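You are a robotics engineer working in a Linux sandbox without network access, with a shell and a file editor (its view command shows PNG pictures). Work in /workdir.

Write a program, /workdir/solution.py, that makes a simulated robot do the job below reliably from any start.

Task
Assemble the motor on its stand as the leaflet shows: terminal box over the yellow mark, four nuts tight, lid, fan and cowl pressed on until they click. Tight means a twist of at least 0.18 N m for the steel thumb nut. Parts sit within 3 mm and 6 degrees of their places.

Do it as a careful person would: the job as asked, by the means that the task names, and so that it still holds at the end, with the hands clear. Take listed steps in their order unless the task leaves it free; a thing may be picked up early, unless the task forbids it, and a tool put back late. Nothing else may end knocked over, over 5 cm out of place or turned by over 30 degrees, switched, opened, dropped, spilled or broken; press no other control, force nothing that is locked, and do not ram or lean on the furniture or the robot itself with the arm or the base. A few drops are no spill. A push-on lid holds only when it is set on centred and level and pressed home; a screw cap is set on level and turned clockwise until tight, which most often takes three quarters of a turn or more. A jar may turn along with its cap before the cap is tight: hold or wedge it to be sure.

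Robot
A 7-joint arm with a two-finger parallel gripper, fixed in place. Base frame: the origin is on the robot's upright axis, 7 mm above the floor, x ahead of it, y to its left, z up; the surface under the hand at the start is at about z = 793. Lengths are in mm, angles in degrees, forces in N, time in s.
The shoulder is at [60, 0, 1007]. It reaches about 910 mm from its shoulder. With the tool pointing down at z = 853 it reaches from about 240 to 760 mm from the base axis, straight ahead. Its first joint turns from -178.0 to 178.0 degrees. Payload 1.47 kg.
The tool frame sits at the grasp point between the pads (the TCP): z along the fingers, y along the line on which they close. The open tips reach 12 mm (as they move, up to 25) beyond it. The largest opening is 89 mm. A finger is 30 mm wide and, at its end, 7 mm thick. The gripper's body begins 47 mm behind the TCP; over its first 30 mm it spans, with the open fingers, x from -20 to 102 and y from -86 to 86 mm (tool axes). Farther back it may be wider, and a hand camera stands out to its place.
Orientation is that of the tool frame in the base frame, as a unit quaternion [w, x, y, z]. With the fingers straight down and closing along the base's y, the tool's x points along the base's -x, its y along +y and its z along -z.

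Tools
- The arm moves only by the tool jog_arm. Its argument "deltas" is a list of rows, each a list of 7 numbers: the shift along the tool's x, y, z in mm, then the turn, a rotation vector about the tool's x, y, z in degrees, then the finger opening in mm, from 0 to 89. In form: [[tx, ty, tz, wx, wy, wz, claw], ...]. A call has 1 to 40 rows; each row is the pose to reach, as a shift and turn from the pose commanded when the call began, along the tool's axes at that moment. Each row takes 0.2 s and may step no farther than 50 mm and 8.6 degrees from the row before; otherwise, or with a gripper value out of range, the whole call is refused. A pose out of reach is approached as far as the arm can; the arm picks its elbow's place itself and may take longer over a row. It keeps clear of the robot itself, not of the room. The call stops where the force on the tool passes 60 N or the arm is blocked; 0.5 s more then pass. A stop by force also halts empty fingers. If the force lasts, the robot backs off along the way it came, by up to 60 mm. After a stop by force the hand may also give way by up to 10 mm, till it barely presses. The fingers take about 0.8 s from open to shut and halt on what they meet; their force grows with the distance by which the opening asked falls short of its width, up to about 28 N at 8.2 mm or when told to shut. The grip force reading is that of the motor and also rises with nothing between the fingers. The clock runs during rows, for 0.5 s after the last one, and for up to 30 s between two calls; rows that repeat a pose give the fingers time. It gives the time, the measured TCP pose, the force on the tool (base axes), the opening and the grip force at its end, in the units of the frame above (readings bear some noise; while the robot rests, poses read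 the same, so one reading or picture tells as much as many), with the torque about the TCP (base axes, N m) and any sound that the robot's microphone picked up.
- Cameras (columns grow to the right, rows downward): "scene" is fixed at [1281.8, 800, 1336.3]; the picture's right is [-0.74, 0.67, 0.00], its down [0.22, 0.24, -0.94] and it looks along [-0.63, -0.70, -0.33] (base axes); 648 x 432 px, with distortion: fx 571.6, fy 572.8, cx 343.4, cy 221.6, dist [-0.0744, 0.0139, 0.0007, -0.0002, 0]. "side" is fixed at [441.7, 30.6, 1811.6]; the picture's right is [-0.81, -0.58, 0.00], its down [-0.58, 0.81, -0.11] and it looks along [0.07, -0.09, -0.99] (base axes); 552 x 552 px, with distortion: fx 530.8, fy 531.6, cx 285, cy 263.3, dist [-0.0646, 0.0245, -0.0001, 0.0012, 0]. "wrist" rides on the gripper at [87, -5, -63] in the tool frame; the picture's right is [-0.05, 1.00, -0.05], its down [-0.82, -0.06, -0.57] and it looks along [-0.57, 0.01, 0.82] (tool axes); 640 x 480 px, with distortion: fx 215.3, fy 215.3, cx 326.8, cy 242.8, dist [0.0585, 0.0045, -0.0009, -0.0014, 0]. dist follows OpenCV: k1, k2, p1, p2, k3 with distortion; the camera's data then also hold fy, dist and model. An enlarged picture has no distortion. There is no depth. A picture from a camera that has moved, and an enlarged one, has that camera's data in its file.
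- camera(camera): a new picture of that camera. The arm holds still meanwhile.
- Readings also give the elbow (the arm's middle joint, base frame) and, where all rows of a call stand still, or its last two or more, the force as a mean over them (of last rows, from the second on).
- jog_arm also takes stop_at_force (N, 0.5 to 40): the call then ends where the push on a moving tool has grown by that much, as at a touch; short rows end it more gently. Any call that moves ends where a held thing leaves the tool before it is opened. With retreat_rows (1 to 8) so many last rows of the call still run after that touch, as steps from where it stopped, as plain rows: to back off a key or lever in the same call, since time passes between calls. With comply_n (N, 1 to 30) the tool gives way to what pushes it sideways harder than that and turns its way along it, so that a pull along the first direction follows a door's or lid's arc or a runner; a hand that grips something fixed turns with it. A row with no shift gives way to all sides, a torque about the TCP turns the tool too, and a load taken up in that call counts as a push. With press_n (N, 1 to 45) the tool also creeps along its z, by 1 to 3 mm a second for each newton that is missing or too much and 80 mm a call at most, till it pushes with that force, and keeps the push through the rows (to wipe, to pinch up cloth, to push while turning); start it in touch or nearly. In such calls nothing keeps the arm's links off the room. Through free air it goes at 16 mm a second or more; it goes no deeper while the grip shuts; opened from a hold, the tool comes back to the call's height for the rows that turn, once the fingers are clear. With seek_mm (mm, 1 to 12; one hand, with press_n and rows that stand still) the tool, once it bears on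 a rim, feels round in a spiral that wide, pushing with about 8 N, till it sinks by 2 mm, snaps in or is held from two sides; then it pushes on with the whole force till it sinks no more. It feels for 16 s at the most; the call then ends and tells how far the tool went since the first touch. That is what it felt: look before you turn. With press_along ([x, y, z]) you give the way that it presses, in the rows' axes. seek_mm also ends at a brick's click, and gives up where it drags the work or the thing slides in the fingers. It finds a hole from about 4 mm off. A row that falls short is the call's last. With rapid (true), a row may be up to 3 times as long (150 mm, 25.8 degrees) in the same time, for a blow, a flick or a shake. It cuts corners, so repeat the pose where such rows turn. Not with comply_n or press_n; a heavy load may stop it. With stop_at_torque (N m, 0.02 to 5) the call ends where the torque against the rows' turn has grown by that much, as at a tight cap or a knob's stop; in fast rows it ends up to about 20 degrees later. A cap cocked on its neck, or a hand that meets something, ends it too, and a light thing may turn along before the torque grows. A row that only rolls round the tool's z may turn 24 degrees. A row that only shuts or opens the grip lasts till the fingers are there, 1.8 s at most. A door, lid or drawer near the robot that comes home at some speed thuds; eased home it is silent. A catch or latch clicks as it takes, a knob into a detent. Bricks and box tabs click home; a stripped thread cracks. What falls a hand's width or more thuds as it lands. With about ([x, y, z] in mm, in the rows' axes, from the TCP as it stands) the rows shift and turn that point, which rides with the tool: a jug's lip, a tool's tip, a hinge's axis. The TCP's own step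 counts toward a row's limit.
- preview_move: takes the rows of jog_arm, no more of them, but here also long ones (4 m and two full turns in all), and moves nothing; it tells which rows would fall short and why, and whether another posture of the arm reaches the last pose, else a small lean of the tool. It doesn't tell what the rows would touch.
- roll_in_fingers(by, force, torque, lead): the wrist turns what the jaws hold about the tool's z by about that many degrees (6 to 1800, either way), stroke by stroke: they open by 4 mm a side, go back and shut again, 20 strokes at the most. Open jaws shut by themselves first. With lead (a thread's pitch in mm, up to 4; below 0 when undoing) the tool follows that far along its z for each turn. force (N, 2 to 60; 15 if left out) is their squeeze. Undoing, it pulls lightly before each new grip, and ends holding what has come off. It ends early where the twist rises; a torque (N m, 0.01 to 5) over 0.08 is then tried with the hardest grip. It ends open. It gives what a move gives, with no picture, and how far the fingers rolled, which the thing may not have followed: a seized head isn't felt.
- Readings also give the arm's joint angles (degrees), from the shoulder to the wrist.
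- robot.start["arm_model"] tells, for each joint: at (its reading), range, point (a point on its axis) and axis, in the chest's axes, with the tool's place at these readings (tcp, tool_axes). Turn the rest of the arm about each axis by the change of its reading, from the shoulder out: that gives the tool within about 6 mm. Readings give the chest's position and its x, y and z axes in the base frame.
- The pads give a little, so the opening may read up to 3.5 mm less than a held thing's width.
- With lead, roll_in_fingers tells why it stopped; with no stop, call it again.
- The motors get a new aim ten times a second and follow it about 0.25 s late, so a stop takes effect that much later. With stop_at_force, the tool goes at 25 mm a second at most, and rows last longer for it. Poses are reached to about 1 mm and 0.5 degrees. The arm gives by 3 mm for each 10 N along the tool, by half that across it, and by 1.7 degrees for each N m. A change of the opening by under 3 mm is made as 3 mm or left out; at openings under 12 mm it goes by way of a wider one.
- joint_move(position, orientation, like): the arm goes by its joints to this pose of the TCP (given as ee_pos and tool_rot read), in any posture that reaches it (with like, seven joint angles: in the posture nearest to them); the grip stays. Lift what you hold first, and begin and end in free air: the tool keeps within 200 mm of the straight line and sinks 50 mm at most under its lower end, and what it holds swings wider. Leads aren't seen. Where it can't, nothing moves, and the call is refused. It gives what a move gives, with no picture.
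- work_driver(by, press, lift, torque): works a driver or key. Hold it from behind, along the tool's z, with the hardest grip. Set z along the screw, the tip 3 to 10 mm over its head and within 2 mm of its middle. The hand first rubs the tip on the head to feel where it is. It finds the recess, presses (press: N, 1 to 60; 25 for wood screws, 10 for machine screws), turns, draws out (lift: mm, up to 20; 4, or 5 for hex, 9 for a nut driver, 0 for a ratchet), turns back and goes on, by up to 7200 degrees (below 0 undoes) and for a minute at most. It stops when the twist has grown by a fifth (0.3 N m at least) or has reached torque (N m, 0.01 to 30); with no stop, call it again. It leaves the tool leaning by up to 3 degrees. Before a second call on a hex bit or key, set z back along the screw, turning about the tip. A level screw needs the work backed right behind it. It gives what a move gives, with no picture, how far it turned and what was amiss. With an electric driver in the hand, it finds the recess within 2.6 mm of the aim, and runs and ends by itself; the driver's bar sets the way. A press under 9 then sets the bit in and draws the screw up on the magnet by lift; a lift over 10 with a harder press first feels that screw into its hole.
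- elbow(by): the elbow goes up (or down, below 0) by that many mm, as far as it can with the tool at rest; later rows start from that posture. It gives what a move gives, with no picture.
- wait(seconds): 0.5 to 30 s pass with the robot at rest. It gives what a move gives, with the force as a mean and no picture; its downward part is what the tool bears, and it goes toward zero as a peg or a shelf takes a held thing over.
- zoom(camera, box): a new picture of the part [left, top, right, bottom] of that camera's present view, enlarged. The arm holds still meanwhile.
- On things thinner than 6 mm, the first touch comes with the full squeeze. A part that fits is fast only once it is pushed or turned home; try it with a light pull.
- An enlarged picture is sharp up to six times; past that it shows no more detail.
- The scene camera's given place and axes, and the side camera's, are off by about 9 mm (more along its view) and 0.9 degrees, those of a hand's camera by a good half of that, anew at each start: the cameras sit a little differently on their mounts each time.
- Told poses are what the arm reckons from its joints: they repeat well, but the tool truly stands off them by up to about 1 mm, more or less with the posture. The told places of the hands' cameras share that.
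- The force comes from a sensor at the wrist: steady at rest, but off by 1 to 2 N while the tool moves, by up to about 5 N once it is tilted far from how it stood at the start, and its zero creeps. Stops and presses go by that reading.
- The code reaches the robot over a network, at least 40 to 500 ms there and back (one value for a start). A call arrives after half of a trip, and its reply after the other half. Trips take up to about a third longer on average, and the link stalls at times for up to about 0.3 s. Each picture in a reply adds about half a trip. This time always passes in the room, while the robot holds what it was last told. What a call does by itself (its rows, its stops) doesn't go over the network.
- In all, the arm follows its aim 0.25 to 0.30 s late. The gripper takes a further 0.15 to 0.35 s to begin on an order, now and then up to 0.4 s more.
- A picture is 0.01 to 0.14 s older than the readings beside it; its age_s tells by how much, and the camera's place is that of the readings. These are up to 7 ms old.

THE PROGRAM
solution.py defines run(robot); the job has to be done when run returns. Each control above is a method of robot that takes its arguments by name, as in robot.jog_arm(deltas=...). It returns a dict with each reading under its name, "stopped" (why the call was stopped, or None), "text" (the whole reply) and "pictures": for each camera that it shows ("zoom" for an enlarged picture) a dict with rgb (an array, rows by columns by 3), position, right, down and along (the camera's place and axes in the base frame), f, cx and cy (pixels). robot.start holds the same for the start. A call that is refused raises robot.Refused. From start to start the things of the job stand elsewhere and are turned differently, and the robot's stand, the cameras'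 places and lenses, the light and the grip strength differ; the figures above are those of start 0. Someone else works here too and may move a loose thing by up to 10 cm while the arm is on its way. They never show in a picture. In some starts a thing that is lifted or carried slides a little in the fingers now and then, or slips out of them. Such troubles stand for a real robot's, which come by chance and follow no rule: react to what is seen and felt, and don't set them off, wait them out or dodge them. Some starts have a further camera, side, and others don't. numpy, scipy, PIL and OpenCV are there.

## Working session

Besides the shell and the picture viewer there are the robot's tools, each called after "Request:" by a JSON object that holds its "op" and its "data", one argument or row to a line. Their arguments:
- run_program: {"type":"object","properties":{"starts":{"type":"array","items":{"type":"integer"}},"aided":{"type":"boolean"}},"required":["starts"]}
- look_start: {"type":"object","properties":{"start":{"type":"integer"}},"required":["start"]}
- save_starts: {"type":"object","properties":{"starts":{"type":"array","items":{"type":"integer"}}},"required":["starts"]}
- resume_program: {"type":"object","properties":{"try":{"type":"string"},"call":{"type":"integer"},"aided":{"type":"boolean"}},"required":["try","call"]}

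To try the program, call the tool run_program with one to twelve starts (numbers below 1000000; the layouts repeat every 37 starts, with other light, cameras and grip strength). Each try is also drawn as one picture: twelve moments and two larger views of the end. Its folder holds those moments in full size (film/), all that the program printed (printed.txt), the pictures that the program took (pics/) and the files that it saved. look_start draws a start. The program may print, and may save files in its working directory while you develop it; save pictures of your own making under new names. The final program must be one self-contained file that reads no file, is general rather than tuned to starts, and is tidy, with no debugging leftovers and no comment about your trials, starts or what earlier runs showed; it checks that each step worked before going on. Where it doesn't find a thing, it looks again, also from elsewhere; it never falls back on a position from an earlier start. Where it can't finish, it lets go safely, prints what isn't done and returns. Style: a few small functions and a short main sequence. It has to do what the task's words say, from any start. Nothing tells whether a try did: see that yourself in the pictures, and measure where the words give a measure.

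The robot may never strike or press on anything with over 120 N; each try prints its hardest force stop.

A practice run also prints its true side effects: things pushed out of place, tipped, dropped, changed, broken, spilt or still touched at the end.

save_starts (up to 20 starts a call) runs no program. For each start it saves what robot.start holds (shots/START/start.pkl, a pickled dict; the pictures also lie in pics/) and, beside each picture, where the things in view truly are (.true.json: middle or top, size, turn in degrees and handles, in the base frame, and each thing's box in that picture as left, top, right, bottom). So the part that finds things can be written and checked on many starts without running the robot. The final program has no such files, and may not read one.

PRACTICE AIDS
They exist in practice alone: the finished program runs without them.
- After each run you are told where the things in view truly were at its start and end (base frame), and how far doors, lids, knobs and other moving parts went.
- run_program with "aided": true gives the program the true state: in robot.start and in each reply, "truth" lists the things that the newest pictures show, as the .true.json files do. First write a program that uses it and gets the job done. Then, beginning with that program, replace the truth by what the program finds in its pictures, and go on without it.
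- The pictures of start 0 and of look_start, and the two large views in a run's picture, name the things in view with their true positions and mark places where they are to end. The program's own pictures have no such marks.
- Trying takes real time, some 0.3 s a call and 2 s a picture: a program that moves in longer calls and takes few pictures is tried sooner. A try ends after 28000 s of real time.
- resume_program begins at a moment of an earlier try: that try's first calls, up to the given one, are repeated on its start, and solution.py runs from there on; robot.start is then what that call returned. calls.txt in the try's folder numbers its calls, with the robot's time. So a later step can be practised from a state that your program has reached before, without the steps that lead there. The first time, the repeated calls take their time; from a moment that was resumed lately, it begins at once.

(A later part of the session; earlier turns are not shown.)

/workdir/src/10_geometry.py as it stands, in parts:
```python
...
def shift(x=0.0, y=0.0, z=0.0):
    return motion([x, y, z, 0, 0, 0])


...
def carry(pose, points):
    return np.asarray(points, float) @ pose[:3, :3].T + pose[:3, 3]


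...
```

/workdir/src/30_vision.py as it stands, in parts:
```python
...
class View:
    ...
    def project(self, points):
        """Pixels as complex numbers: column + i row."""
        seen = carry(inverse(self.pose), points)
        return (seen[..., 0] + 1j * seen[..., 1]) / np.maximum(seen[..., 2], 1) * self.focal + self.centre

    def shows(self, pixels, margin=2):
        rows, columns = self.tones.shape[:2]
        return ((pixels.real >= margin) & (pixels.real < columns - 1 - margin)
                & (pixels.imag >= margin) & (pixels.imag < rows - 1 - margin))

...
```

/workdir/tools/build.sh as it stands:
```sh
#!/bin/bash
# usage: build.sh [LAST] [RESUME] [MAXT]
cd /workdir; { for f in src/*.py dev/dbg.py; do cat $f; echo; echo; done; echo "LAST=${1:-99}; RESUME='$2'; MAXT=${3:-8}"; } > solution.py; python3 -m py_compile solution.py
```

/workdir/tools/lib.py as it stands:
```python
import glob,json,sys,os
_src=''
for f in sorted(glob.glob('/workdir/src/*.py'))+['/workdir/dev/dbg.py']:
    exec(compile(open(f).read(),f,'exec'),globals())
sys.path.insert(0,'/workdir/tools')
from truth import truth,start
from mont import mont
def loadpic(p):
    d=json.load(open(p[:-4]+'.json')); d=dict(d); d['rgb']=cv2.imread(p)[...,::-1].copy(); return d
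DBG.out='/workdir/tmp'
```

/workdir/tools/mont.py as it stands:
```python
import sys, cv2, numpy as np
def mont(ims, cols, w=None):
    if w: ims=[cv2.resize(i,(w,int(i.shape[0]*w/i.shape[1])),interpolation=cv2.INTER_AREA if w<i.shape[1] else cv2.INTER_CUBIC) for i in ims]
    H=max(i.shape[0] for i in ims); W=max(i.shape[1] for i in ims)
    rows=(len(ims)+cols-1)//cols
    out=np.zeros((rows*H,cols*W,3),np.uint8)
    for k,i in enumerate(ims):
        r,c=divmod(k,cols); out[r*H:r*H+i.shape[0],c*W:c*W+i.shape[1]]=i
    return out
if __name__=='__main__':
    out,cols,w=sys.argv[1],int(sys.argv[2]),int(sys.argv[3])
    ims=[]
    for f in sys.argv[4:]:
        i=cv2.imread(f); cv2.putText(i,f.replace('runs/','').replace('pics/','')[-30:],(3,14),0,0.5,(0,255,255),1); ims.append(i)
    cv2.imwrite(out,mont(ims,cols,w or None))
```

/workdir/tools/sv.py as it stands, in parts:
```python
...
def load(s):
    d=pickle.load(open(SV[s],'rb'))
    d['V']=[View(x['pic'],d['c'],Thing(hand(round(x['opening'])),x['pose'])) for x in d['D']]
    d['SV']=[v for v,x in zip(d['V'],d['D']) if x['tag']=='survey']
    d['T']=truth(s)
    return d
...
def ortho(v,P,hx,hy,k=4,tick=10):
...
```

Request:
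{"op": "run_program", "data": {
  "starts": [26,0,25]
}}

```text
start 26: the program ran to its end; ended at 153 s after 69 calls; force stops 0; side effects: none; picture: runs/018_start26/film.png
truly, at the start (base frame, mm): ball bearing middle [108.0, 545.0, 799.0], turned 82.0 degrees; ball bearing middle [165.0, 368.0, 799.0], turned -6.0 degrees; stator middle [-16.0, 533.0, 835.0], turned 1.0 degrees; rotor middle [98.0, 474.0, 813.0], turned 45.0 degrees; end shield middle [327.0, 313.0, 804.0], turned -41.0 degrees; terminal board middle [86.0, 379.0, 806.0], turned 108.0 degrees; steel thumb nut middle [129.0, 587.0, 803.0], turned -64.0 degrees; steel thumb nut middle [145.0, 407.0, 803.0], turned 131.0 degrees; steel thumb nut middle [54.0, 649.0, 803.0], turned 25.0 degrees; steel thumb nut middle [350.0, 232.0, 803.0], turned 104.0 degrees; terminal box lid middle [425.0, 355.0, 808.0], turned -157.0 degrees; cooling fan middle [252.0, 227.0, 807.0], turned -16.0 degrees; fan cowl middle [513.0, 429.0, 815.0], turned -167.0 degrees; motor stand middle [295.0, 491.0, 867.0], turned -92.0 degrees
truly, at the end (base frame, mm): ball bearing middle [295.0, 490.0, 850.0], turned 88.0 degrees; ball bearing middle [165.0, 368.0, 799.0], turned -6.0 degrees; stator middle [278.0, 492.0, 883.0], turned -93.0 degrees; rotor middle [98.0, 474.0, 813.0], turned 45.0 degrees; end shield middle [327.0, 313.0, 804.0], turned -41.0 degrees; terminal board middle [86.0, 379.0, 806.0], turned 108.0 degrees; steel thumb nut middle [129.0, 587.0, 803.0], turned -64.0 degrees; steel thumb nut middle [145.0, 407.0, 803.0], turned 131.0 degrees; steel thumb nut middle [54.0, 649.0, 803.0], turned 25.0 degrees; steel thumb nut middle [350.0, 232.0, 803.0], turned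 104.0 degrees; terminal box lid middle [425.0, 355.0, 808.0], turned -157.0 degrees; cooling fan middle [252.0, 227.0, 807.0], turned -16.0 degrees; fan cowl middle [513.0, 429.0, 815.0], turned -167.0 degrees; motor stand middle [295.0, 491.0, 867.0], turned -92.0 degrees; leaflet middle [546.0, 666.0, 928.0], turned -50.0 degrees
steps 4 sim 152 real 257

start 0: the program ran to its end; ended at 151 s after 68 calls; force stops 0; side effects: none; picture: runs/018_start0/film.png
truly, at the start (base frame, mm): ball bearing middle [617.0, -275.0, 797.0], turned -115.0 degrees; ball bearing middle [553.0, -34.0, 797.0], turned 117.0 degrees; stator middle [811.0, -61.0, 833.0], turned 94.0 degrees; rotor middle [588.0, -286.0, 811.0], turned -168.0 degrees; end shield middle [391.0, -208.0, 802.0], turned 42.0 degrees; terminal board middle [370.0, -29.0, 804.0], turned -113.0 degrees; steel thumb nut middle [629.0, 29.0, 801.0], turned -12.0 degrees; steel thumb nut middle [746.0, 35.0, 801.0], turned 55.0 degrees; steel thumb nut middle [341.0, -110.0, 801.0], turned -83.0 degrees; steel thumb nut middle [423.0, -15.0, 801.0], turned -152.0 degrees; terminal box lid middle [423.0, -105.0, 806.0], turned -68.0 degrees; cooling fan middle [529.0, 72.0, 805.0], turned 98.0 degrees; fan cowl middle [471.0, -353.0, 813.0], turned 94.0 degrees; motor stand middle [590.0, -154.0, 865.0], turned -179.0 degrees; leaflet middle [737.0, -370.0, 926.0], turned -144.0 degrees
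truly, at the end (base frame, mm): ball bearing middle [617.0, -275.0, 797.0], turned -115.0 degrees; ball bearing middle [590.0, -154.0, 848.0], turned 107.0 degrees; stator middle [590.0, -137.0, 881.0], turned -179.0 degrees; rotor middle [588.0, -286.0, 811.0], turned -168.0 degrees; end shield middle [391.0, -208.0, 802.0], turned 42.0 degrees; terminal board middle [370.0, -29.0, 804.0], turned -113.0 degrees; steel thumb nut middle [629.0, 29.0, 801.0], turned -12.0 degrees; steel thumb nut middle [746.0, 35.0, 801.0], turned 55.0 degrees; steel thumb nut middle [341.0, -110.0, 801.0], turned -83.0 degrees; steel thumb nut middle [423.0, -15.0, 801.0], turned -152.0 degrees; terminal box lid middle [423.0, -105.0, 806.0], turned -68.0 degrees; cooling fan middle [529.0, 72.0, 805.0], turned 98.0 degrees; fan cowl middle [471.0, -353.0, 813.0], turned 94.0 degrees; motor stand middle [590.0, -154.0, 865.0], turned -179.0 degrees; leaflet middle [737.0, -370.0, 926.0], turned -144.0 degrees
steps 4 sim 151 real 263

start 25: the program ran to its end; ended at 166 s after 68 calls; force stops 0; side effects: none; picture: runs/018_start25/film.png
truly, at the start (base frame, mm): ball bearing middle [2.0, 605.0, 803.0], turned -61.0 degrees; ball bearing middle [158.0, 482.0, 803.0], turned 32.0 degrees; stator middle [219.0, 601.0, 838.0], turned 94.0 degrees; rotor middle [380.0, 556.0, 817.0], turned 73.0 degrees; end shield middle [453.0, 289.0, 808.0], turned 163.0 degrees; terminal board middle [332.0, 167.0, 809.0], turned -115.0 degrees; steel thumb nut middle [365.0, 207.0, 806.0], turned -73.0 degrees; steel thumb nut middle [339.0, 254.0, 806.0], turned 76.0 degrees; steel thumb nut middle [161.0, 425.0, 806.0], turned -69.0 degrees; steel thumb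 nut middle [101.0, 631.0, 806.0], turned 121.0 degrees; terminal box lid middle [77.0, 401.0, 811.0], turned -118.0 degrees; cooling fan middle [539.0, 358.0, 810.0], turned 102.0 degrees; fan cowl middle [187.0, 314.0, 818.0], turned -152.0 degrees
truly, at the end (base frame, mm): ball bearing middle [2.0, 605.0, 803.0], turned -61.0 degrees; ball bearing middle [331.0, 428.0, 854.0], turned 2.0 degrees; stator middle [326.0, 412.0, 886.0], turned -19.0 degrees; rotor middle [380.0, 556.0, 817.0], turned 73.0 degrees; end shield middle [453.0, 289.0, 808.0], turned 163.0 degrees; terminal board middle [332.0, 167.0, 809.0], turned -115.0 degrees; steel thumb nut middle [365.0, 207.0, 806.0], turned -73.0 degrees; steel thumb nut middle [339.0, 254.0, 806.0], turned 76.0 degrees; steel thumb nut middle [161.0, 425.0, 806.0], turned -69.0 degrees; steel thumb nut middle [101.0, 631.0, 806.0], turned 121.0 degrees; terminal box lid middle [77.0, 401.0, 811.0], turned -118.0 degrees; cooling fan middle [539.0, 358.0, 810.0], turned 102.0 degrees; fan cowl middle [187.0, 314.0, 818.0], turned -152.0 degrees; motor stand middle [331.0, 428.0, 870.0], turned -14.0 degrees; leaflet middle [515.0, 679.0, 931.0], turned -40.0 degrees
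steps 4 sim 166 real 266
```

```bash
cd /workdir && cat runs/018_start0/log.txt | cut -c1-220; tools/build.sh 99 "" 4
```

```text
[1] STEP 0 get_bearings [] sim 0 real 1
[4] fit001 stand [ 594.83 -153.4   793.08] yaw -178.6 tilt 0.0 score 0.65 spot_stand
[14] fit002 stand [ 589.89 -153.93  792.73] yaw -179.1 tilt 0.0 score 0.67 get_bearings
[33] bench leaflet 0.86 stator 0.76 shield 0.56 cowl 0.57 bearing 0.80 bearing 0.73 lid 0.77 board 0.59 fan 0.57 holder 0.66 rotor 0.48 nut 0.63 nut 0.62 nut 0.61 nut 0.61 missing []
[33] STEP 1 clear_stand [] sim 53 real 181
[33] STEP 2 install ['ball bearing'] sim 53 real 181
[35] bench leaflet 0.86 stator 0.76 shield 0.56 cowl 0.57 bearing 0.73 board 0.59 holder 0.66 rotor 0.48 nut 0.63 nut 0.61 bearing 0.81 lid 0.79 fan 0.59 nut 0.65 nut 0.63 missing []
[35] sits? ball bearing [  34.73 -120.35  -51.  ] tilt 0.0 yaw -0.0 score 0.81
[35] PLAN seat on stand ball bearing w 30 tilt 0 cost 1.0 r494 att [-0. -0. 13.] bend 41 -> r551 att [-0. -0. 17.] bend 53
[37] fit003 ball bearing [552.89 -34.05 792.69] yaw -6.1 tilt 0.0 score 0.84 see
[41] fit004 ball bearing [552.24 -33.23 792.69] yaw -6.1 tilt 0.0 score 0.83 take
[41] fit005 ball bearing [552.29 -33.22 792.7 ] yaw -6.1 tilt 0.2 score 0.83 take
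[41] took ball bearing opening 29.3 off [-0.64 -0.17  0.64  0.23  0.02 -0.05]
[44] fit006 ball bearing [ 589.67 -153.36  871.38] yaw -13.8 tilt 0.0 score 0.82 check_load
[44] slid [-0.27  0.33  0.07 -0.06  0.13 -0.  ] opening 29.3
[45] fit007 stand [ 589.87 -153.74  792.73] yaw -179.1 tilt 0.0 score 0.57 see
[45] base moved [ 0.02 -0.19  0.   -0.   -0.   -0.05]
[47] gap 3.2 [-0.5 -0.2  0.4]
[50] fit008 ball bearing [ 589.5  -153.99  843.6 ] yaw -14.1 tilt 0.4 score 0.85 see
[50] sits? ball bearing [ 0.37  0.24 -0.13] tilt 0.4 yaw -0.0 score 0.85
[50] sits? ball bearing [ 0.37  0.24 -0.13] tilt 0.4 yaw -0.0 score 0.85
[50] STEP 3 install ['stator'] sim 114 real 227
[52] bench leaflet 0.86 shield 0.56 cowl 0.57 board 0.59 holder 0.66 rotor 0.48 nut 0.61 lid 0.79 fan 0.59 nut 0.65 stator 0.75 bearing 0.78 nut 0.65 nut 0.68 missing []
[52] sits? stator [-205.59  -89.2   -48.23] tilt 0.0 yaw -86.4 score 0.75
[52] PLAN seat on stand stator w 70.8 tilt -10 cost 3.0 r733 att [  2. -10.   9.] bend 59 -> r552 att [ 10.   3. 107.] bend 64
[54] fit009 stator [793.69 -61.43 792.45] yaw 94.5 tilt 0.0 score 0.72 see
[58] fit010 stator [793.69 -61.51 792.45] yaw 94.4 tilt 0.0 score 0.74 take
[58] fit011 stator [793.45 -61.46 792.16] yaw 94.4 tilt 0.1 score 0.73 take
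[58] took stator opening 70.8 off [ 0.15 -0.53  0.72  0.17  0.01 -0.15]
[61] fit012 stator [ 590.39 -156.12  868.  ] yaw -179.3 tilt 1.3 score 0.64 check_load
[61] slid [-0.02  1.7  -0.46  1.23 -0.   -0.09] opening 70.8
[62] fit013 stand [ 589.37 -154.16  792.73] yaw -179.0 tilt 0.0 score 0.52 see
[62] base moved [0.5  0.42 0.   0.   0.   0.09]
[64] gap -0.6 [ 0.2 -1.6 -3.4]
[67] fit014 stator [ 589.88 -153.14  839.87] yaw -178.9 tilt 0.4 score 0.69 see
[67] sits? stator [-0.53 -1.02 -0.86] tilt 0.4 yaw 0.2 score 0.69
[67] sits? stator [-0.53 -1.02 -0.86] tilt 0.4 yaw 0.2 score 0.69
[68] END
```

Request:
{"op": "run_program", "data": {
  "starts": [26,0,25]
}}

```text
start 26: the program ran to its end; ended at 534 s after 203 calls; force stops 1, the hardest at 69 N; side effects: mo bearing1 is still touched; picture: runs/019_start26/film.png
truly, at the start (base frame, mm): ball bearing middle [108.0, 545.0, 799.0], turned 82.0 degrees; ball bearing middle [165.0, 368.0, 799.0], turned -6.0 degrees; stator middle [-16.0, 533.0, 835.0], turned 1.0 degrees; rotor middle [98.0, 474.0, 813.0], turned 45.0 degrees; end shield middle [327.0, 313.0, 804.0], turned -41.0 degrees; terminal board middle [86.0, 379.0, 806.0], turned 108.0 degrees; steel thumb nut middle [129.0, 587.0, 803.0], turned -64.0 degrees; steel thumb nut middle [145.0, 407.0, 803.0], turned 131.0 degrees; steel thumb nut middle [54.0, 649.0, 803.0], turned 25.0 degrees; steel thumb nut middle [350.0, 232.0, 803.0], turned 104.0 degrees; terminal box lid middle [425.0, 355.0, 808.0], turned -157.0 degrees; cooling fan middle [252.0, 227.0, 807.0], turned -16.0 degrees; fan cowl middle [513.0, 429.0, 815.0], turned -167.0 degrees; motor stand middle [295.0, 491.0, 867.0], turned -92.0 degrees
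truly, at the end (base frame, mm): ball bearing middle [295.0, 491.0, 850.0], turned 88.0 degrees; ball bearing middle [196.0, 497.0, 1046.0], turned -45.0 degrees; stator middle [271.0, 489.0, 884.0], turned -81.0 degrees; rotor middle [229.0, 496.0, 989.0], turned -158.0 degrees; end shield middle [327.0, 313.0, 804.0], turned -41.0 degrees; terminal board middle [235.0, 483.0, 898.0], turned 99.0 degrees; steel thumb nut middle [129.0, 587.0, 803.0], turned -64.0 degrees; steel thumb nut middle [145.0, 407.0, 803.0], turned 131.0 degrees; steel thumb nut middle [54.0, 649.0, 803.0], turned 25.0 degrees; steel thumb nut middle [350.0, 232.0, 803.0], turned 104.0 degrees; terminal box lid middle [234.0, 483.0, 900.0], turned -81.0 degrees; cooling fan middle [252.0, 227.0, 807.0], turned -16.0 degrees; fan cowl middle [513.0, 429.0, 815.0], turned -167.0 degrees; motor stand middle [295.0, 491.0, 867.0], turned -92.0 degrees; leaflet middle [546.0, 666.0, 928.0], turned -50.0 degrees
TROUBLE step 5 call 113: the terminal box lid does not click <install press_home>
TROUBLE step 7 call 200: the ball bearing does not go onto its seat <install put_on insert>
Stopped because the arm did not get through. Not done: ball bearing, end shield, thumb nut, thumb nut, thumb nut, thumb nut, tightening the nuts, cooling fan, fan cowl
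steps 7 sim 534 real 724

start 0: the program ran to its end; ended at 716 s after 327 calls; force stops 0; side effects: none; picture: runs/019_start0/film.png
truly, at the start (base frame, mm): ball bearing middle [617.0, -275.0, 797.0], turned -115.0 degrees; ball bearing middle [553.0, -34.0, 797.0], turned 117.0 degrees; stator middle [811.0, -61.0, 833.0], turned 94.0 degrees; rotor middle [588.0, -286.0, 811.0], turned -168.0 degrees; end shield middle [391.0, -208.0, 802.0], turned 42.0 degrees; terminal board middle [370.0, -29.0, 804.0], turned -113.0 degrees; steel thumb nut middle [629.0, 29.0, 801.0], turned -12.0 degrees; steel thumb nut middle [746.0, 35.0, 801.0], turned 55.0 degrees; steel thumb nut middle [341.0, -110.0, 801.0], turned -83.0 degrees; steel thumb nut middle [423.0, -15.0, 801.0], turned -152.0 degrees; terminal box lid middle [423.0, -105.0, 806.0], turned -68.0 degrees; cooling fan middle [529.0, 72.0, 805.0], turned 98.0 degrees; fan cowl middle [471.0, -353.0, 813.0], turned 94.0 degrees; motor stand middle [590.0, -154.0, 865.0], turned -179.0 degrees; leaflet middle [737.0, -370.0, 926.0], turned -144.0 degrees
truly, at the end (base frame, mm): ball bearing middle [617.0, -275.0, 797.0], turned -115.0 degrees; ball bearing middle [589.0, -160.0, 848.0], turned 121.0 degrees; stator middle [586.0, -129.0, 885.0], turned -175.0 degrees; rotor middle [588.0, -287.0, 811.0], turned -168.0 degrees; end shield middle [391.0, -208.0, 802.0], turned 42.0 degrees; terminal board middle [583.0, -89.0, 887.0], turned -175.0 degrees; steel thumb nut middle [629.0, 29.0, 801.0], turned -12.0 degrees; steel thumb nut middle [746.0, 35.0, 801.0], turned 55.0 degrees; steel thumb nut middle [341.0, -110.0, 801.0], turned -83.0 degrees; steel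 thumb nut middle [423.0, -15.0, 801.0], turned -152.0 degrees; terminal box lid middle [582.0, -88.0, 891.0], turned -175.0 degrees; cooling fan middle [529.0, 72.0, 805.0], turned 98.0 degrees; fan cowl middle [471.0, -353.0, 813.0], turned 94.0 degrees
TROUBLE step 5 call 111: the terminal box lid does not click <install press_home>
TROUBLE step 5 call 183: no terminal box lid is to be seen <install locate>
TROUBLE step 5 call 255: no terminal box lid is to be seen <install locate>
TROUBLE step 5 call 327: no terminal box lid is to be seen <install locate>
steps 5 sim 715 real 809

start 25: the program ran to its end; ended at 651 s after 299 calls; force stops 0; side effects: none; picture: runs/019_start25/film.png
truly, at the start (base frame, mm): ball bearing middle [2.0, 605.0, 803.0], turned -61.0 degrees; ball bearing middle [158.0, 482.0, 803.0], turned 32.0 degrees; stator middle [219.0, 601.0, 838.0], turned 94.0 degrees; rotor middle [380.0, 556.0, 817.0], turned 73.0 degrees; end shield middle [453.0, 289.0, 808.0], turned 163.0 degrees; terminal board middle [332.0, 167.0, 809.0], turned -115.0 degrees; steel thumb nut middle [365.0, 207.0, 806.0], turned -73.0 degrees; steel thumb nut middle [339.0, 254.0, 806.0], turned 76.0 degrees; steel thumb nut middle [161.0, 425.0, 806.0], turned -69.0 degrees; steel thumb nut middle [101.0, 631.0, 806.0], turned 121.0 degrees; terminal box lid middle [77.0, 401.0, 811.0], turned -118.0 degrees; cooling fan middle [539.0, 358.0, 810.0], turned 102.0 degrees; fan cowl middle [187.0, 314.0, 818.0], turned -152.0 degrees
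truly, at the end (base frame, mm): ball bearing middle [332.0, 428.0, 919.0], turned -148.0 degrees; ball bearing middle [332.0, 428.0, 854.0], turned -2.0 degrees; stator middle [328.0, 411.0, 886.0], turned -11.0 degrees; rotor middle [332.0, 428.0, 889.0], turned -133.0 degrees; end shield middle [453.0, 289.0, 808.0], turned 163.0 degrees; terminal board middle [322.0, 376.0, 903.0], turned -12.0 degrees; steel thumb nut middle [365.0, 207.0, 806.0], turned -73.0 degrees; steel thumb nut middle [339.0, 254.0, 806.0], turned 76.0 degrees; steel thumb nut middle [161.0, 425.0, 806.0], turned -69.0 degrees; steel thumb nut middle [101.0, 631.0, 806.0], turned 121.0 degrees; terminal box lid middle [321.0, 376.0, 906.0], turned -11.0 degrees; cooling fan middle [539.0, 358.0, 810.0], turned 102.0 degrees; fan cowl middle [187.0, 314.0, 818.0], turned -152.0 degrees
TROUBLE step 7 call 173: the ball bearing is not on its seat <install put_on>
TROUBLE step 7 call 243: no ball bearing is to be seen <install locate>
TROUBLE step 7 call 294: it found no way there; nothing moved <install locate survey look go settle g call _answer>
TROUBLE step 7 call 297: it found no way there; nothing moved <install locate survey look go settle g call _answer>
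steps 7 sim 650 real 655
```

```bash
cd /workdir && sed -n '/STEP 4/,$p' runs/019_start0/log.txt | cut -c1-200 | head -60; sed -n 100,112p runs/019_start0/trace.txt | cut -c1-260
```

```text
[67] STEP 4 install ['terminal board'] sim 147 real 241
[69] bench leaflet 0.86 shield 0.54 cowl 0.56 holder 0.66 rotor 0.49 fan 0.61 bearing 0.79 nut 0.67 nut 0.66 board 0.77 nut 0.66 lid 0.82 nut 0.60 missing []
[69] sits? terminal board [217.76 -76.02 -93.98] tilt 0.0 yaw 65.6 score 0.77
[69] PLAN seat on stator terminal board w 28 tilt 0 cost 5.2 r307 att [ -0.   0. -19.] bend 36 -> r537 att [ -0.   0. -79.] bend 59
[71] fit015 terminal board [369.71 -28.51 792.46] yaw 66.5 tilt 0.0 score 0.65 see
[75] fit016 terminal board [369.8  -28.37 792.46] yaw 66.6 tilt 0.0 score 0.64 take
[75] fit017 terminal board [369.99 -28.46 792.44] yaw 66.6 tilt 1.2 score 0.63 take
[75] took terminal board opening 28.0 off [ 0.07 -0.16 -0.03 -0.22  0.05 -0.01]
[78] fit018 terminal board [588.86 -99.21 924.4 ] yaw 0.6 tilt 1.8 score 0.64 check_load
[78] slid [-0.04  1.68 -1.51 -0.44 -0.   -0.01] opening 28.0
[79] fit019 stator [ 589.51 -153.97  840.45] yaw -179.1 tilt 0.0 score 0.66 see
[79] base moved [0.27 0.04 0.   0.   0.   0.1 ]
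[81] gap 3.1 [-0.1  1.2 -0.5]
[82]    ! jog_arm {'the tool went since the first touch': '[-2.3, -0.4, -0.2]'}
[82] sought, gap -1.4 [-0.22  0.26  7.76] [-1.35 -0.2  -1.43 -0.57 -0.35  0.86]
[85] fit020 terminal board [ 587.25 -102.69  886.3 ] yaw 1.7 tilt 0.3 score 0.71 see
[85] sits? terminal board [ 1.44  1.7  -0.16] tilt 0.3 yaw 0.8 score 0.71
[85] sits? terminal board [ 1.44  1.7  -0.16] tilt 0.3 yaw 0.8 score 0.71
[85] STEP 5 install ['terminal box lid'] sim 201 real 309
[87] bench leaflet 0.86 cowl 0.56 holder 0.66 rotor 0.49 fan 0.61 bearing 0.79 nut 0.67 nut 0.66 shield 0.54 nut 0.62 lid 0.81 nut 0.65 missing []
[87] sits? terminal box lid [166.02   0.76 -94.54] tilt 0.0 yaw 111.0 score 0.81
[87] PLAN seat on stator terminal box lid w 40.3 tilt 0 cost 1.8 r372 att [-0. -0. 39.] bend 36 -> r537 att [ -0.   0. -79.] bend 59
[89] fit021 terminal box lid [ 423.14 -104.91  792.37] yaw -68.2 tilt 0.0 score 0.89 see
[93] fit022 terminal box lid [ 422.82 -105.49  792.37] yaw -68.5 tilt 0.0 score 0.74 take
[93] fit023 terminal box lid [ 421.79 -105.94  791.1 ] yaw -68.4 tilt 0.4 score 0.77 take
[93] took terminal box lid opening 40.0 off [-0.67  0.16  0.17 -0.11 -0.02  0.27]
[96] fit024 terminal box lid [ 588.32 -100.16  925.48] yaw -178.8 tilt 0.5 score 0.75 check_load
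[96] slid [ 0.24  0.2   0.05 -0.38  0.07  0.05] opening 40.0
[97] fit025 stator [ 590.6  -155.94  840.45] yaw -176.6 tilt 0.0 score 0.68 see
[97] base moved [-1.06  1.99  0.    0.    0.    2.46]
[99] gap 0.8 [0.1 0.  0.4]
[102] fit026 terminal box lid [ 587.97 -102.86  886.99] yaw -176.4 tilt 0.3 score 0.91 see
[102] sits? terminal box lid [-0.49 -0.15  0.04] tilt 0.3 yaw 0.2 score 0.91
[102] sits? terminal box lid [-0.49 -0.15  0.04] tilt 0.3 yaw 0.2 score 0.91
[104] fit027 terminal box lid [ 587.78 -102.91  886.95] yaw -176.4 tilt 0.0 score 0.90 see
[107] pressed 20 [-3.13  1.48 15.81] 145.64869239132577 None
[108] pressed 32 [-1.9   3.3  28.73] 143.64869239132577 None
[109] pressed 45 [-0.55  5.83 41.28] 140.44869239132572 None
[110] pressed 45 [ 0.82  5.97 42.57] 135.44869239132572 None
[111] TROUBLE step 5 call 111: the terminal box lid does not click <install press_home> 
[112] STEP 5 install ['terminal box lid'] sim 261 real 373
[114] bench leaflet 0.86 cowl 0.56 holder 0.66 nut 0.62 rotor 0.51 fan 0.57 bearing 0.73 nut 0.66 nut 0.66 shield 0.46 nut 0.61 missing ['terminal box lid']
[135] bench leaflet 0.86 holder 0.66 cowl 0.49 nut 0.60 rotor 0.48 fan 0.58 bearing 0.73 nut 0.66 nut 0.62 shield 0.61 nut 0.64 missing ['terminal box lid']
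[162] bench leaflet 0.86 holder 0.66 cowl 0.49 nut 0.64 rotor 0.47 fan 0.56 bearing 0.72 nut 0.62 nut 0.62 shield 0.57 nut 0.58 missing ['terminal box lid']
[183] bench leaflet 0.86 holder 0.66 cowl 0.59 nut 0.60 rotor 0.50 fan 0.54 bearing 0.73 nut 0.60 nut 0.63 shield 0.58 nut 0.63 missing ['terminal box lid']
[183] TROUBLE step 5 call 183: no terminal box lid is to be seen <install locate> 
[184] STEP 5 install ['terminal box lid'] sim 421 real 526
[207] bench leaflet 0.86 holder 0.66 cowl 0.45 nut 0.62 rotor 0.44 fan 0.59 bearing 0.71 nut 0.66 nut 0.62 shield 0.58 nut 0.66 missing ['terminal box lid']
[232] bench leaflet 0.86 holder 0.66 cowl 0.52 nut 0.62 rotor 0.47 fan 0.56 bearing 0.72 nut 0.57 nut 0.58 shield 0.57 nut 0.62 missing ['terminal box lid']
[255] bench leaflet 0.86 holder 0.66 cowl 0.59 nut 0.60 rotor 0.50 fan 0.56 bearing 0.74 nut 0.64 nut 0.64 shield 0.56 nut 0.61 missing ['terminal box lid']
[255] TROUBLE step 5 call 255: no terminal box lid is to be seen <install locate> 
[256] STEP 5 install ['terminal box lid'] sim 575 real 673
[279] bench leaflet 0.86 holder 0.66 cowl 0.49 nut 0.59 rotor 0.46 fan 0.56 bearing 0.74 nut 0.63 nut 0.62 shield 0.61 nut 0.62 missing ['terminal box lid']
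[306] bench leaflet 0.86 holder 0.66 cowl 0.50 nut 0.61 rotor 0.46 fan 0.58 bearing 0.72 nut 0.61 nut 0.62 shield 0.57 nut 0.61 missing ['terminal box lid']
[327] bench leaflet 0.86 holder 0.66 cowl 0.59 nut 0.60 rotor 0.49 fan 0.55 bearing 0.72 nut 0.59 nut 0.62 shield 0.57 nut 0.62 missing ['terminal box lid']
[327] TROUBLE step 5 call 327: no terminal box lid is to be seen <install locate> 
[327] END
100 jog_arm {'n': 3, 'd': [0.0, 0.0, 0.0, 0.0, 0.0, -0.0, 48.0]} -> 236.8 [587.7, -97.6, 922.8] F [0.11, 0.08, 0.01] [-0.04, 0.01, 0.0] o 48.0 0.0 [-12, 15, 2, 106, -1, 59, 76] {}
101 jog_arm {'n': 5, 'd': [0.0, 0.0, -55.0, 0.0, 0.0, -0.0, 48.0]} -> 238.4 [587.1, -97.5, 977.6] F [0.4, -0.2, 0.2] [0.02, 0.05, 0.0] o 48.0 0.1 [-12, 12, 2, 100, -1, 68, 76] {}
102 zoom {'camera': 'wrist', 'box': [263, 169, 396, 268]} 
103 jog_arm {'n': 4, 'd': [4.5, -0.0, -9.5, -0.1, -0.1, 0.2, 0.0]} -> 240.9 [587.6, -102.6, 987.3] F [-0.26, -0.23, 0.38] [0.02, -0.01, 0.0] o 0.0 22.8 [-12, 12, 1, 98, 0, 70, 76] {}
104 zoom {'camera': 'wrist', 'box': [266, 171, 391, 265]} 
105 jog_arm {'n': 2, 'd': [-0.3, -0.3, 0.0, 0.0, 0.0, -0.2, 0.0]} -> 242.3 [587.6, -102.4, 987.4] F [-0.2, -0.3, 0.3] [0.04, -0.03, 0.0] o 0.0 23.6 [-12, 12, 1, 98, 0, 70, 76] {}
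106 jog_arm {'stop_at_force': 4, 'n': 29, 'd': [-0.1, -0.1, 56.0, 0.0, 0.0, -0.0, 0.0]} -> 248.6 [587.8, -101.5, 938.9] F [-0.1, -0.1, 1.1] [0.0, 0.02, 0.01] o 0.0 21.3 [-12, 14, 1, 104, 0, 62, 76] {'stopped in row 28': "the force on the tool changed by as muc
107 jog_arm {'press_n': 20, 'press_along': [5.000334703441478e-05, -4.692437903380869e-05, 0.9999999976488836], 'comply_n': 2, 'n': 8, 'd': [0.0, 0.0, -0.0, 0.0, 0.0, -0.0, 0.0]} -> 250.8 [589.0, -100.7, 938.1] F [-3.13, 1.48, 15.81] [-0.03, -0.03, -0.01] o 0.
108 jog_arm {'press_n': 32, 'press_along': [-0.004826963755746257, 0.018245202554368137, 0.9998218906408534], 'comply_n': 2, 'n': 8, 'd': [0.0, 0.0, 0.0, 0.0, -0.0, -0.0, 0.0]} -> 253.1 [589.5, -95.5, 936.1] F [-1.9, 3.3, 28.73] [-0.19, 0.06, 0.04] o 0.0 22.2 
109 jog_arm {'press_n': 45, 'press_along': [-0.013456154429584281, 0.023648330888518483, 0.9996297756440403], 'comply_n': 2, 'n': 8, 'd': [0.0, -0.0, 0.0, 0.0, 0.0, 0.0, 0.0]} -> 255.5 [589.3, -85.1, 932.9] F [-0.55, 5.83, 41.28] [-0.48, -0.02, -0.04] o 0.0 22
110 jog_arm {'press_n': 45, 'press_along': [-0.07200664245770942, 0.04007482768624385, 0.9965987415343674], 'comply_n': 2, 'n': 8, 'd': [0.0, 0.0, 0.0, 0.0, -0.0, -0.0, 0.0]} -> 257.9 [586.8, -78.1, 927.9] F [0.82, 5.97, 42.57] [-0.64, -0.06, 0.1] o 0.0 22.3 [
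111 jog_arm {'n': 5, 'd': [-0.0, 0.0, -55.0, 0.0, 0.0, -0.0, 0.0]} -> 259.6 [574.6, -74.3, 946.9] F [0.1, -0.6, 0.1] [0.08, 0.0, -0.01] o 0.0 23.2 [-6, 10, 1, 109, -8, 60, 85] {}
112 jog_arm {'n': 5, 'd': [0.0, 0.0, -55.0, -0.0, 0.0, 0.0, 0.0]} -> 261.3 [574.3, -67.6, 1001.9] F [0.6, 0.2, -0.4] [-0.04, 0.08, -0.02] o 0.0 23.2 [-6, 7, 1, 103, -8, 69, 85] {}
```

```bash
cd /workdir && rm -f tmp/a.jpg && cat > tmp/l3.py <<'E'
exec(open('/workdir/tools/sv.py').read())
best=None
for s in [6,16,21,25,30]:
    d=load(s); P=[P for n,P in pickle.load(open('tmp/bench%d.pkl'%s,'rb')) if n=='leaflet'][0]
    for v in d['V']:
        c=carry(P,[[-200,10,0],[200,10,0],[200,300,0],[-200,300,0]]); u=v.project(c)
        a=abs(np.sum(u.real*np.roll(u.imag,1)-u.imag*np.roll(u.real,1)))/2*v.shows(u).mean()**3
        if best is None or a>best[0]: best=(a,v,P)
a,v,P=best; print(a)
cv2.imwrite('tmp/a.jpg',ortho(v,P@shift(y=155),210,155,k=3))
E
python3 tmp/l3.py; ls runs/003_start0/pics | head -40
```

```text
56791344.82350926
000_scene.json
000_scene.png
000_side.json
000_side.png
000_wrist.json
000_wrist.png
001_zoom.json
001_zoom.png
002_zoom.json
002_zoom.png
003_zoom.json
003_zoom.png
004_zoom.json
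004_zoom.png
005_zoom.json
005_zoom.png
007_wrist.json
007_wrist.png
```

View /workdir/tmp/a.jpg

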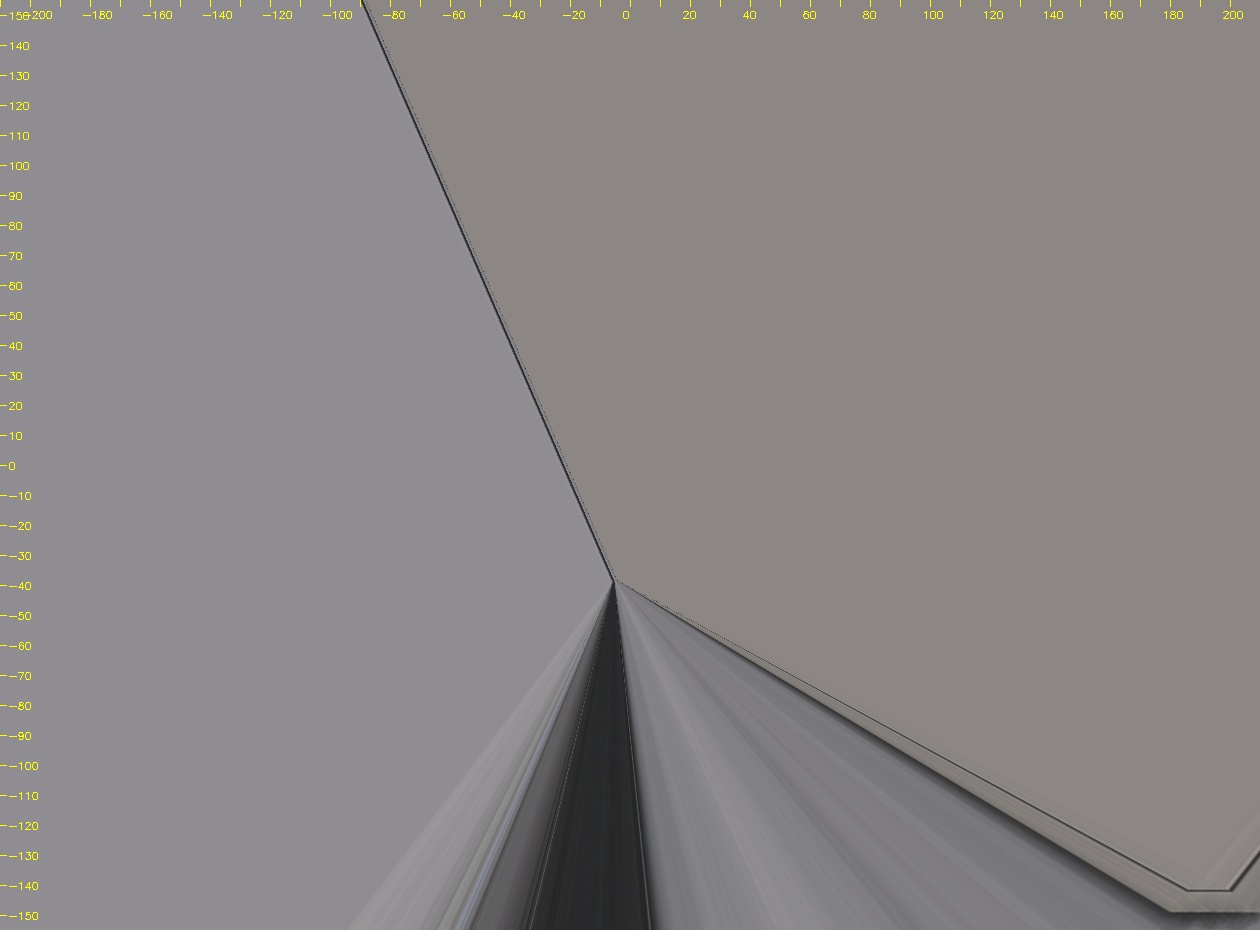

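```bash
cd /workdir && rm -f tmp/a.jpg && python3 tools/mont.py tmp/a.jpg 3 500 runs/003_start0/pics/00[1-5]_zoom.png; cat runs/003_start0/calls.txt | cut -c1-150
```

```text
1 0.1 s zoom
2 0.3 s zoom
3 0.5 s zoom
4 0.7 s zoom
5 0.9 s zoom
6 1.9 s jog_arm
7 2.0 s camera
```

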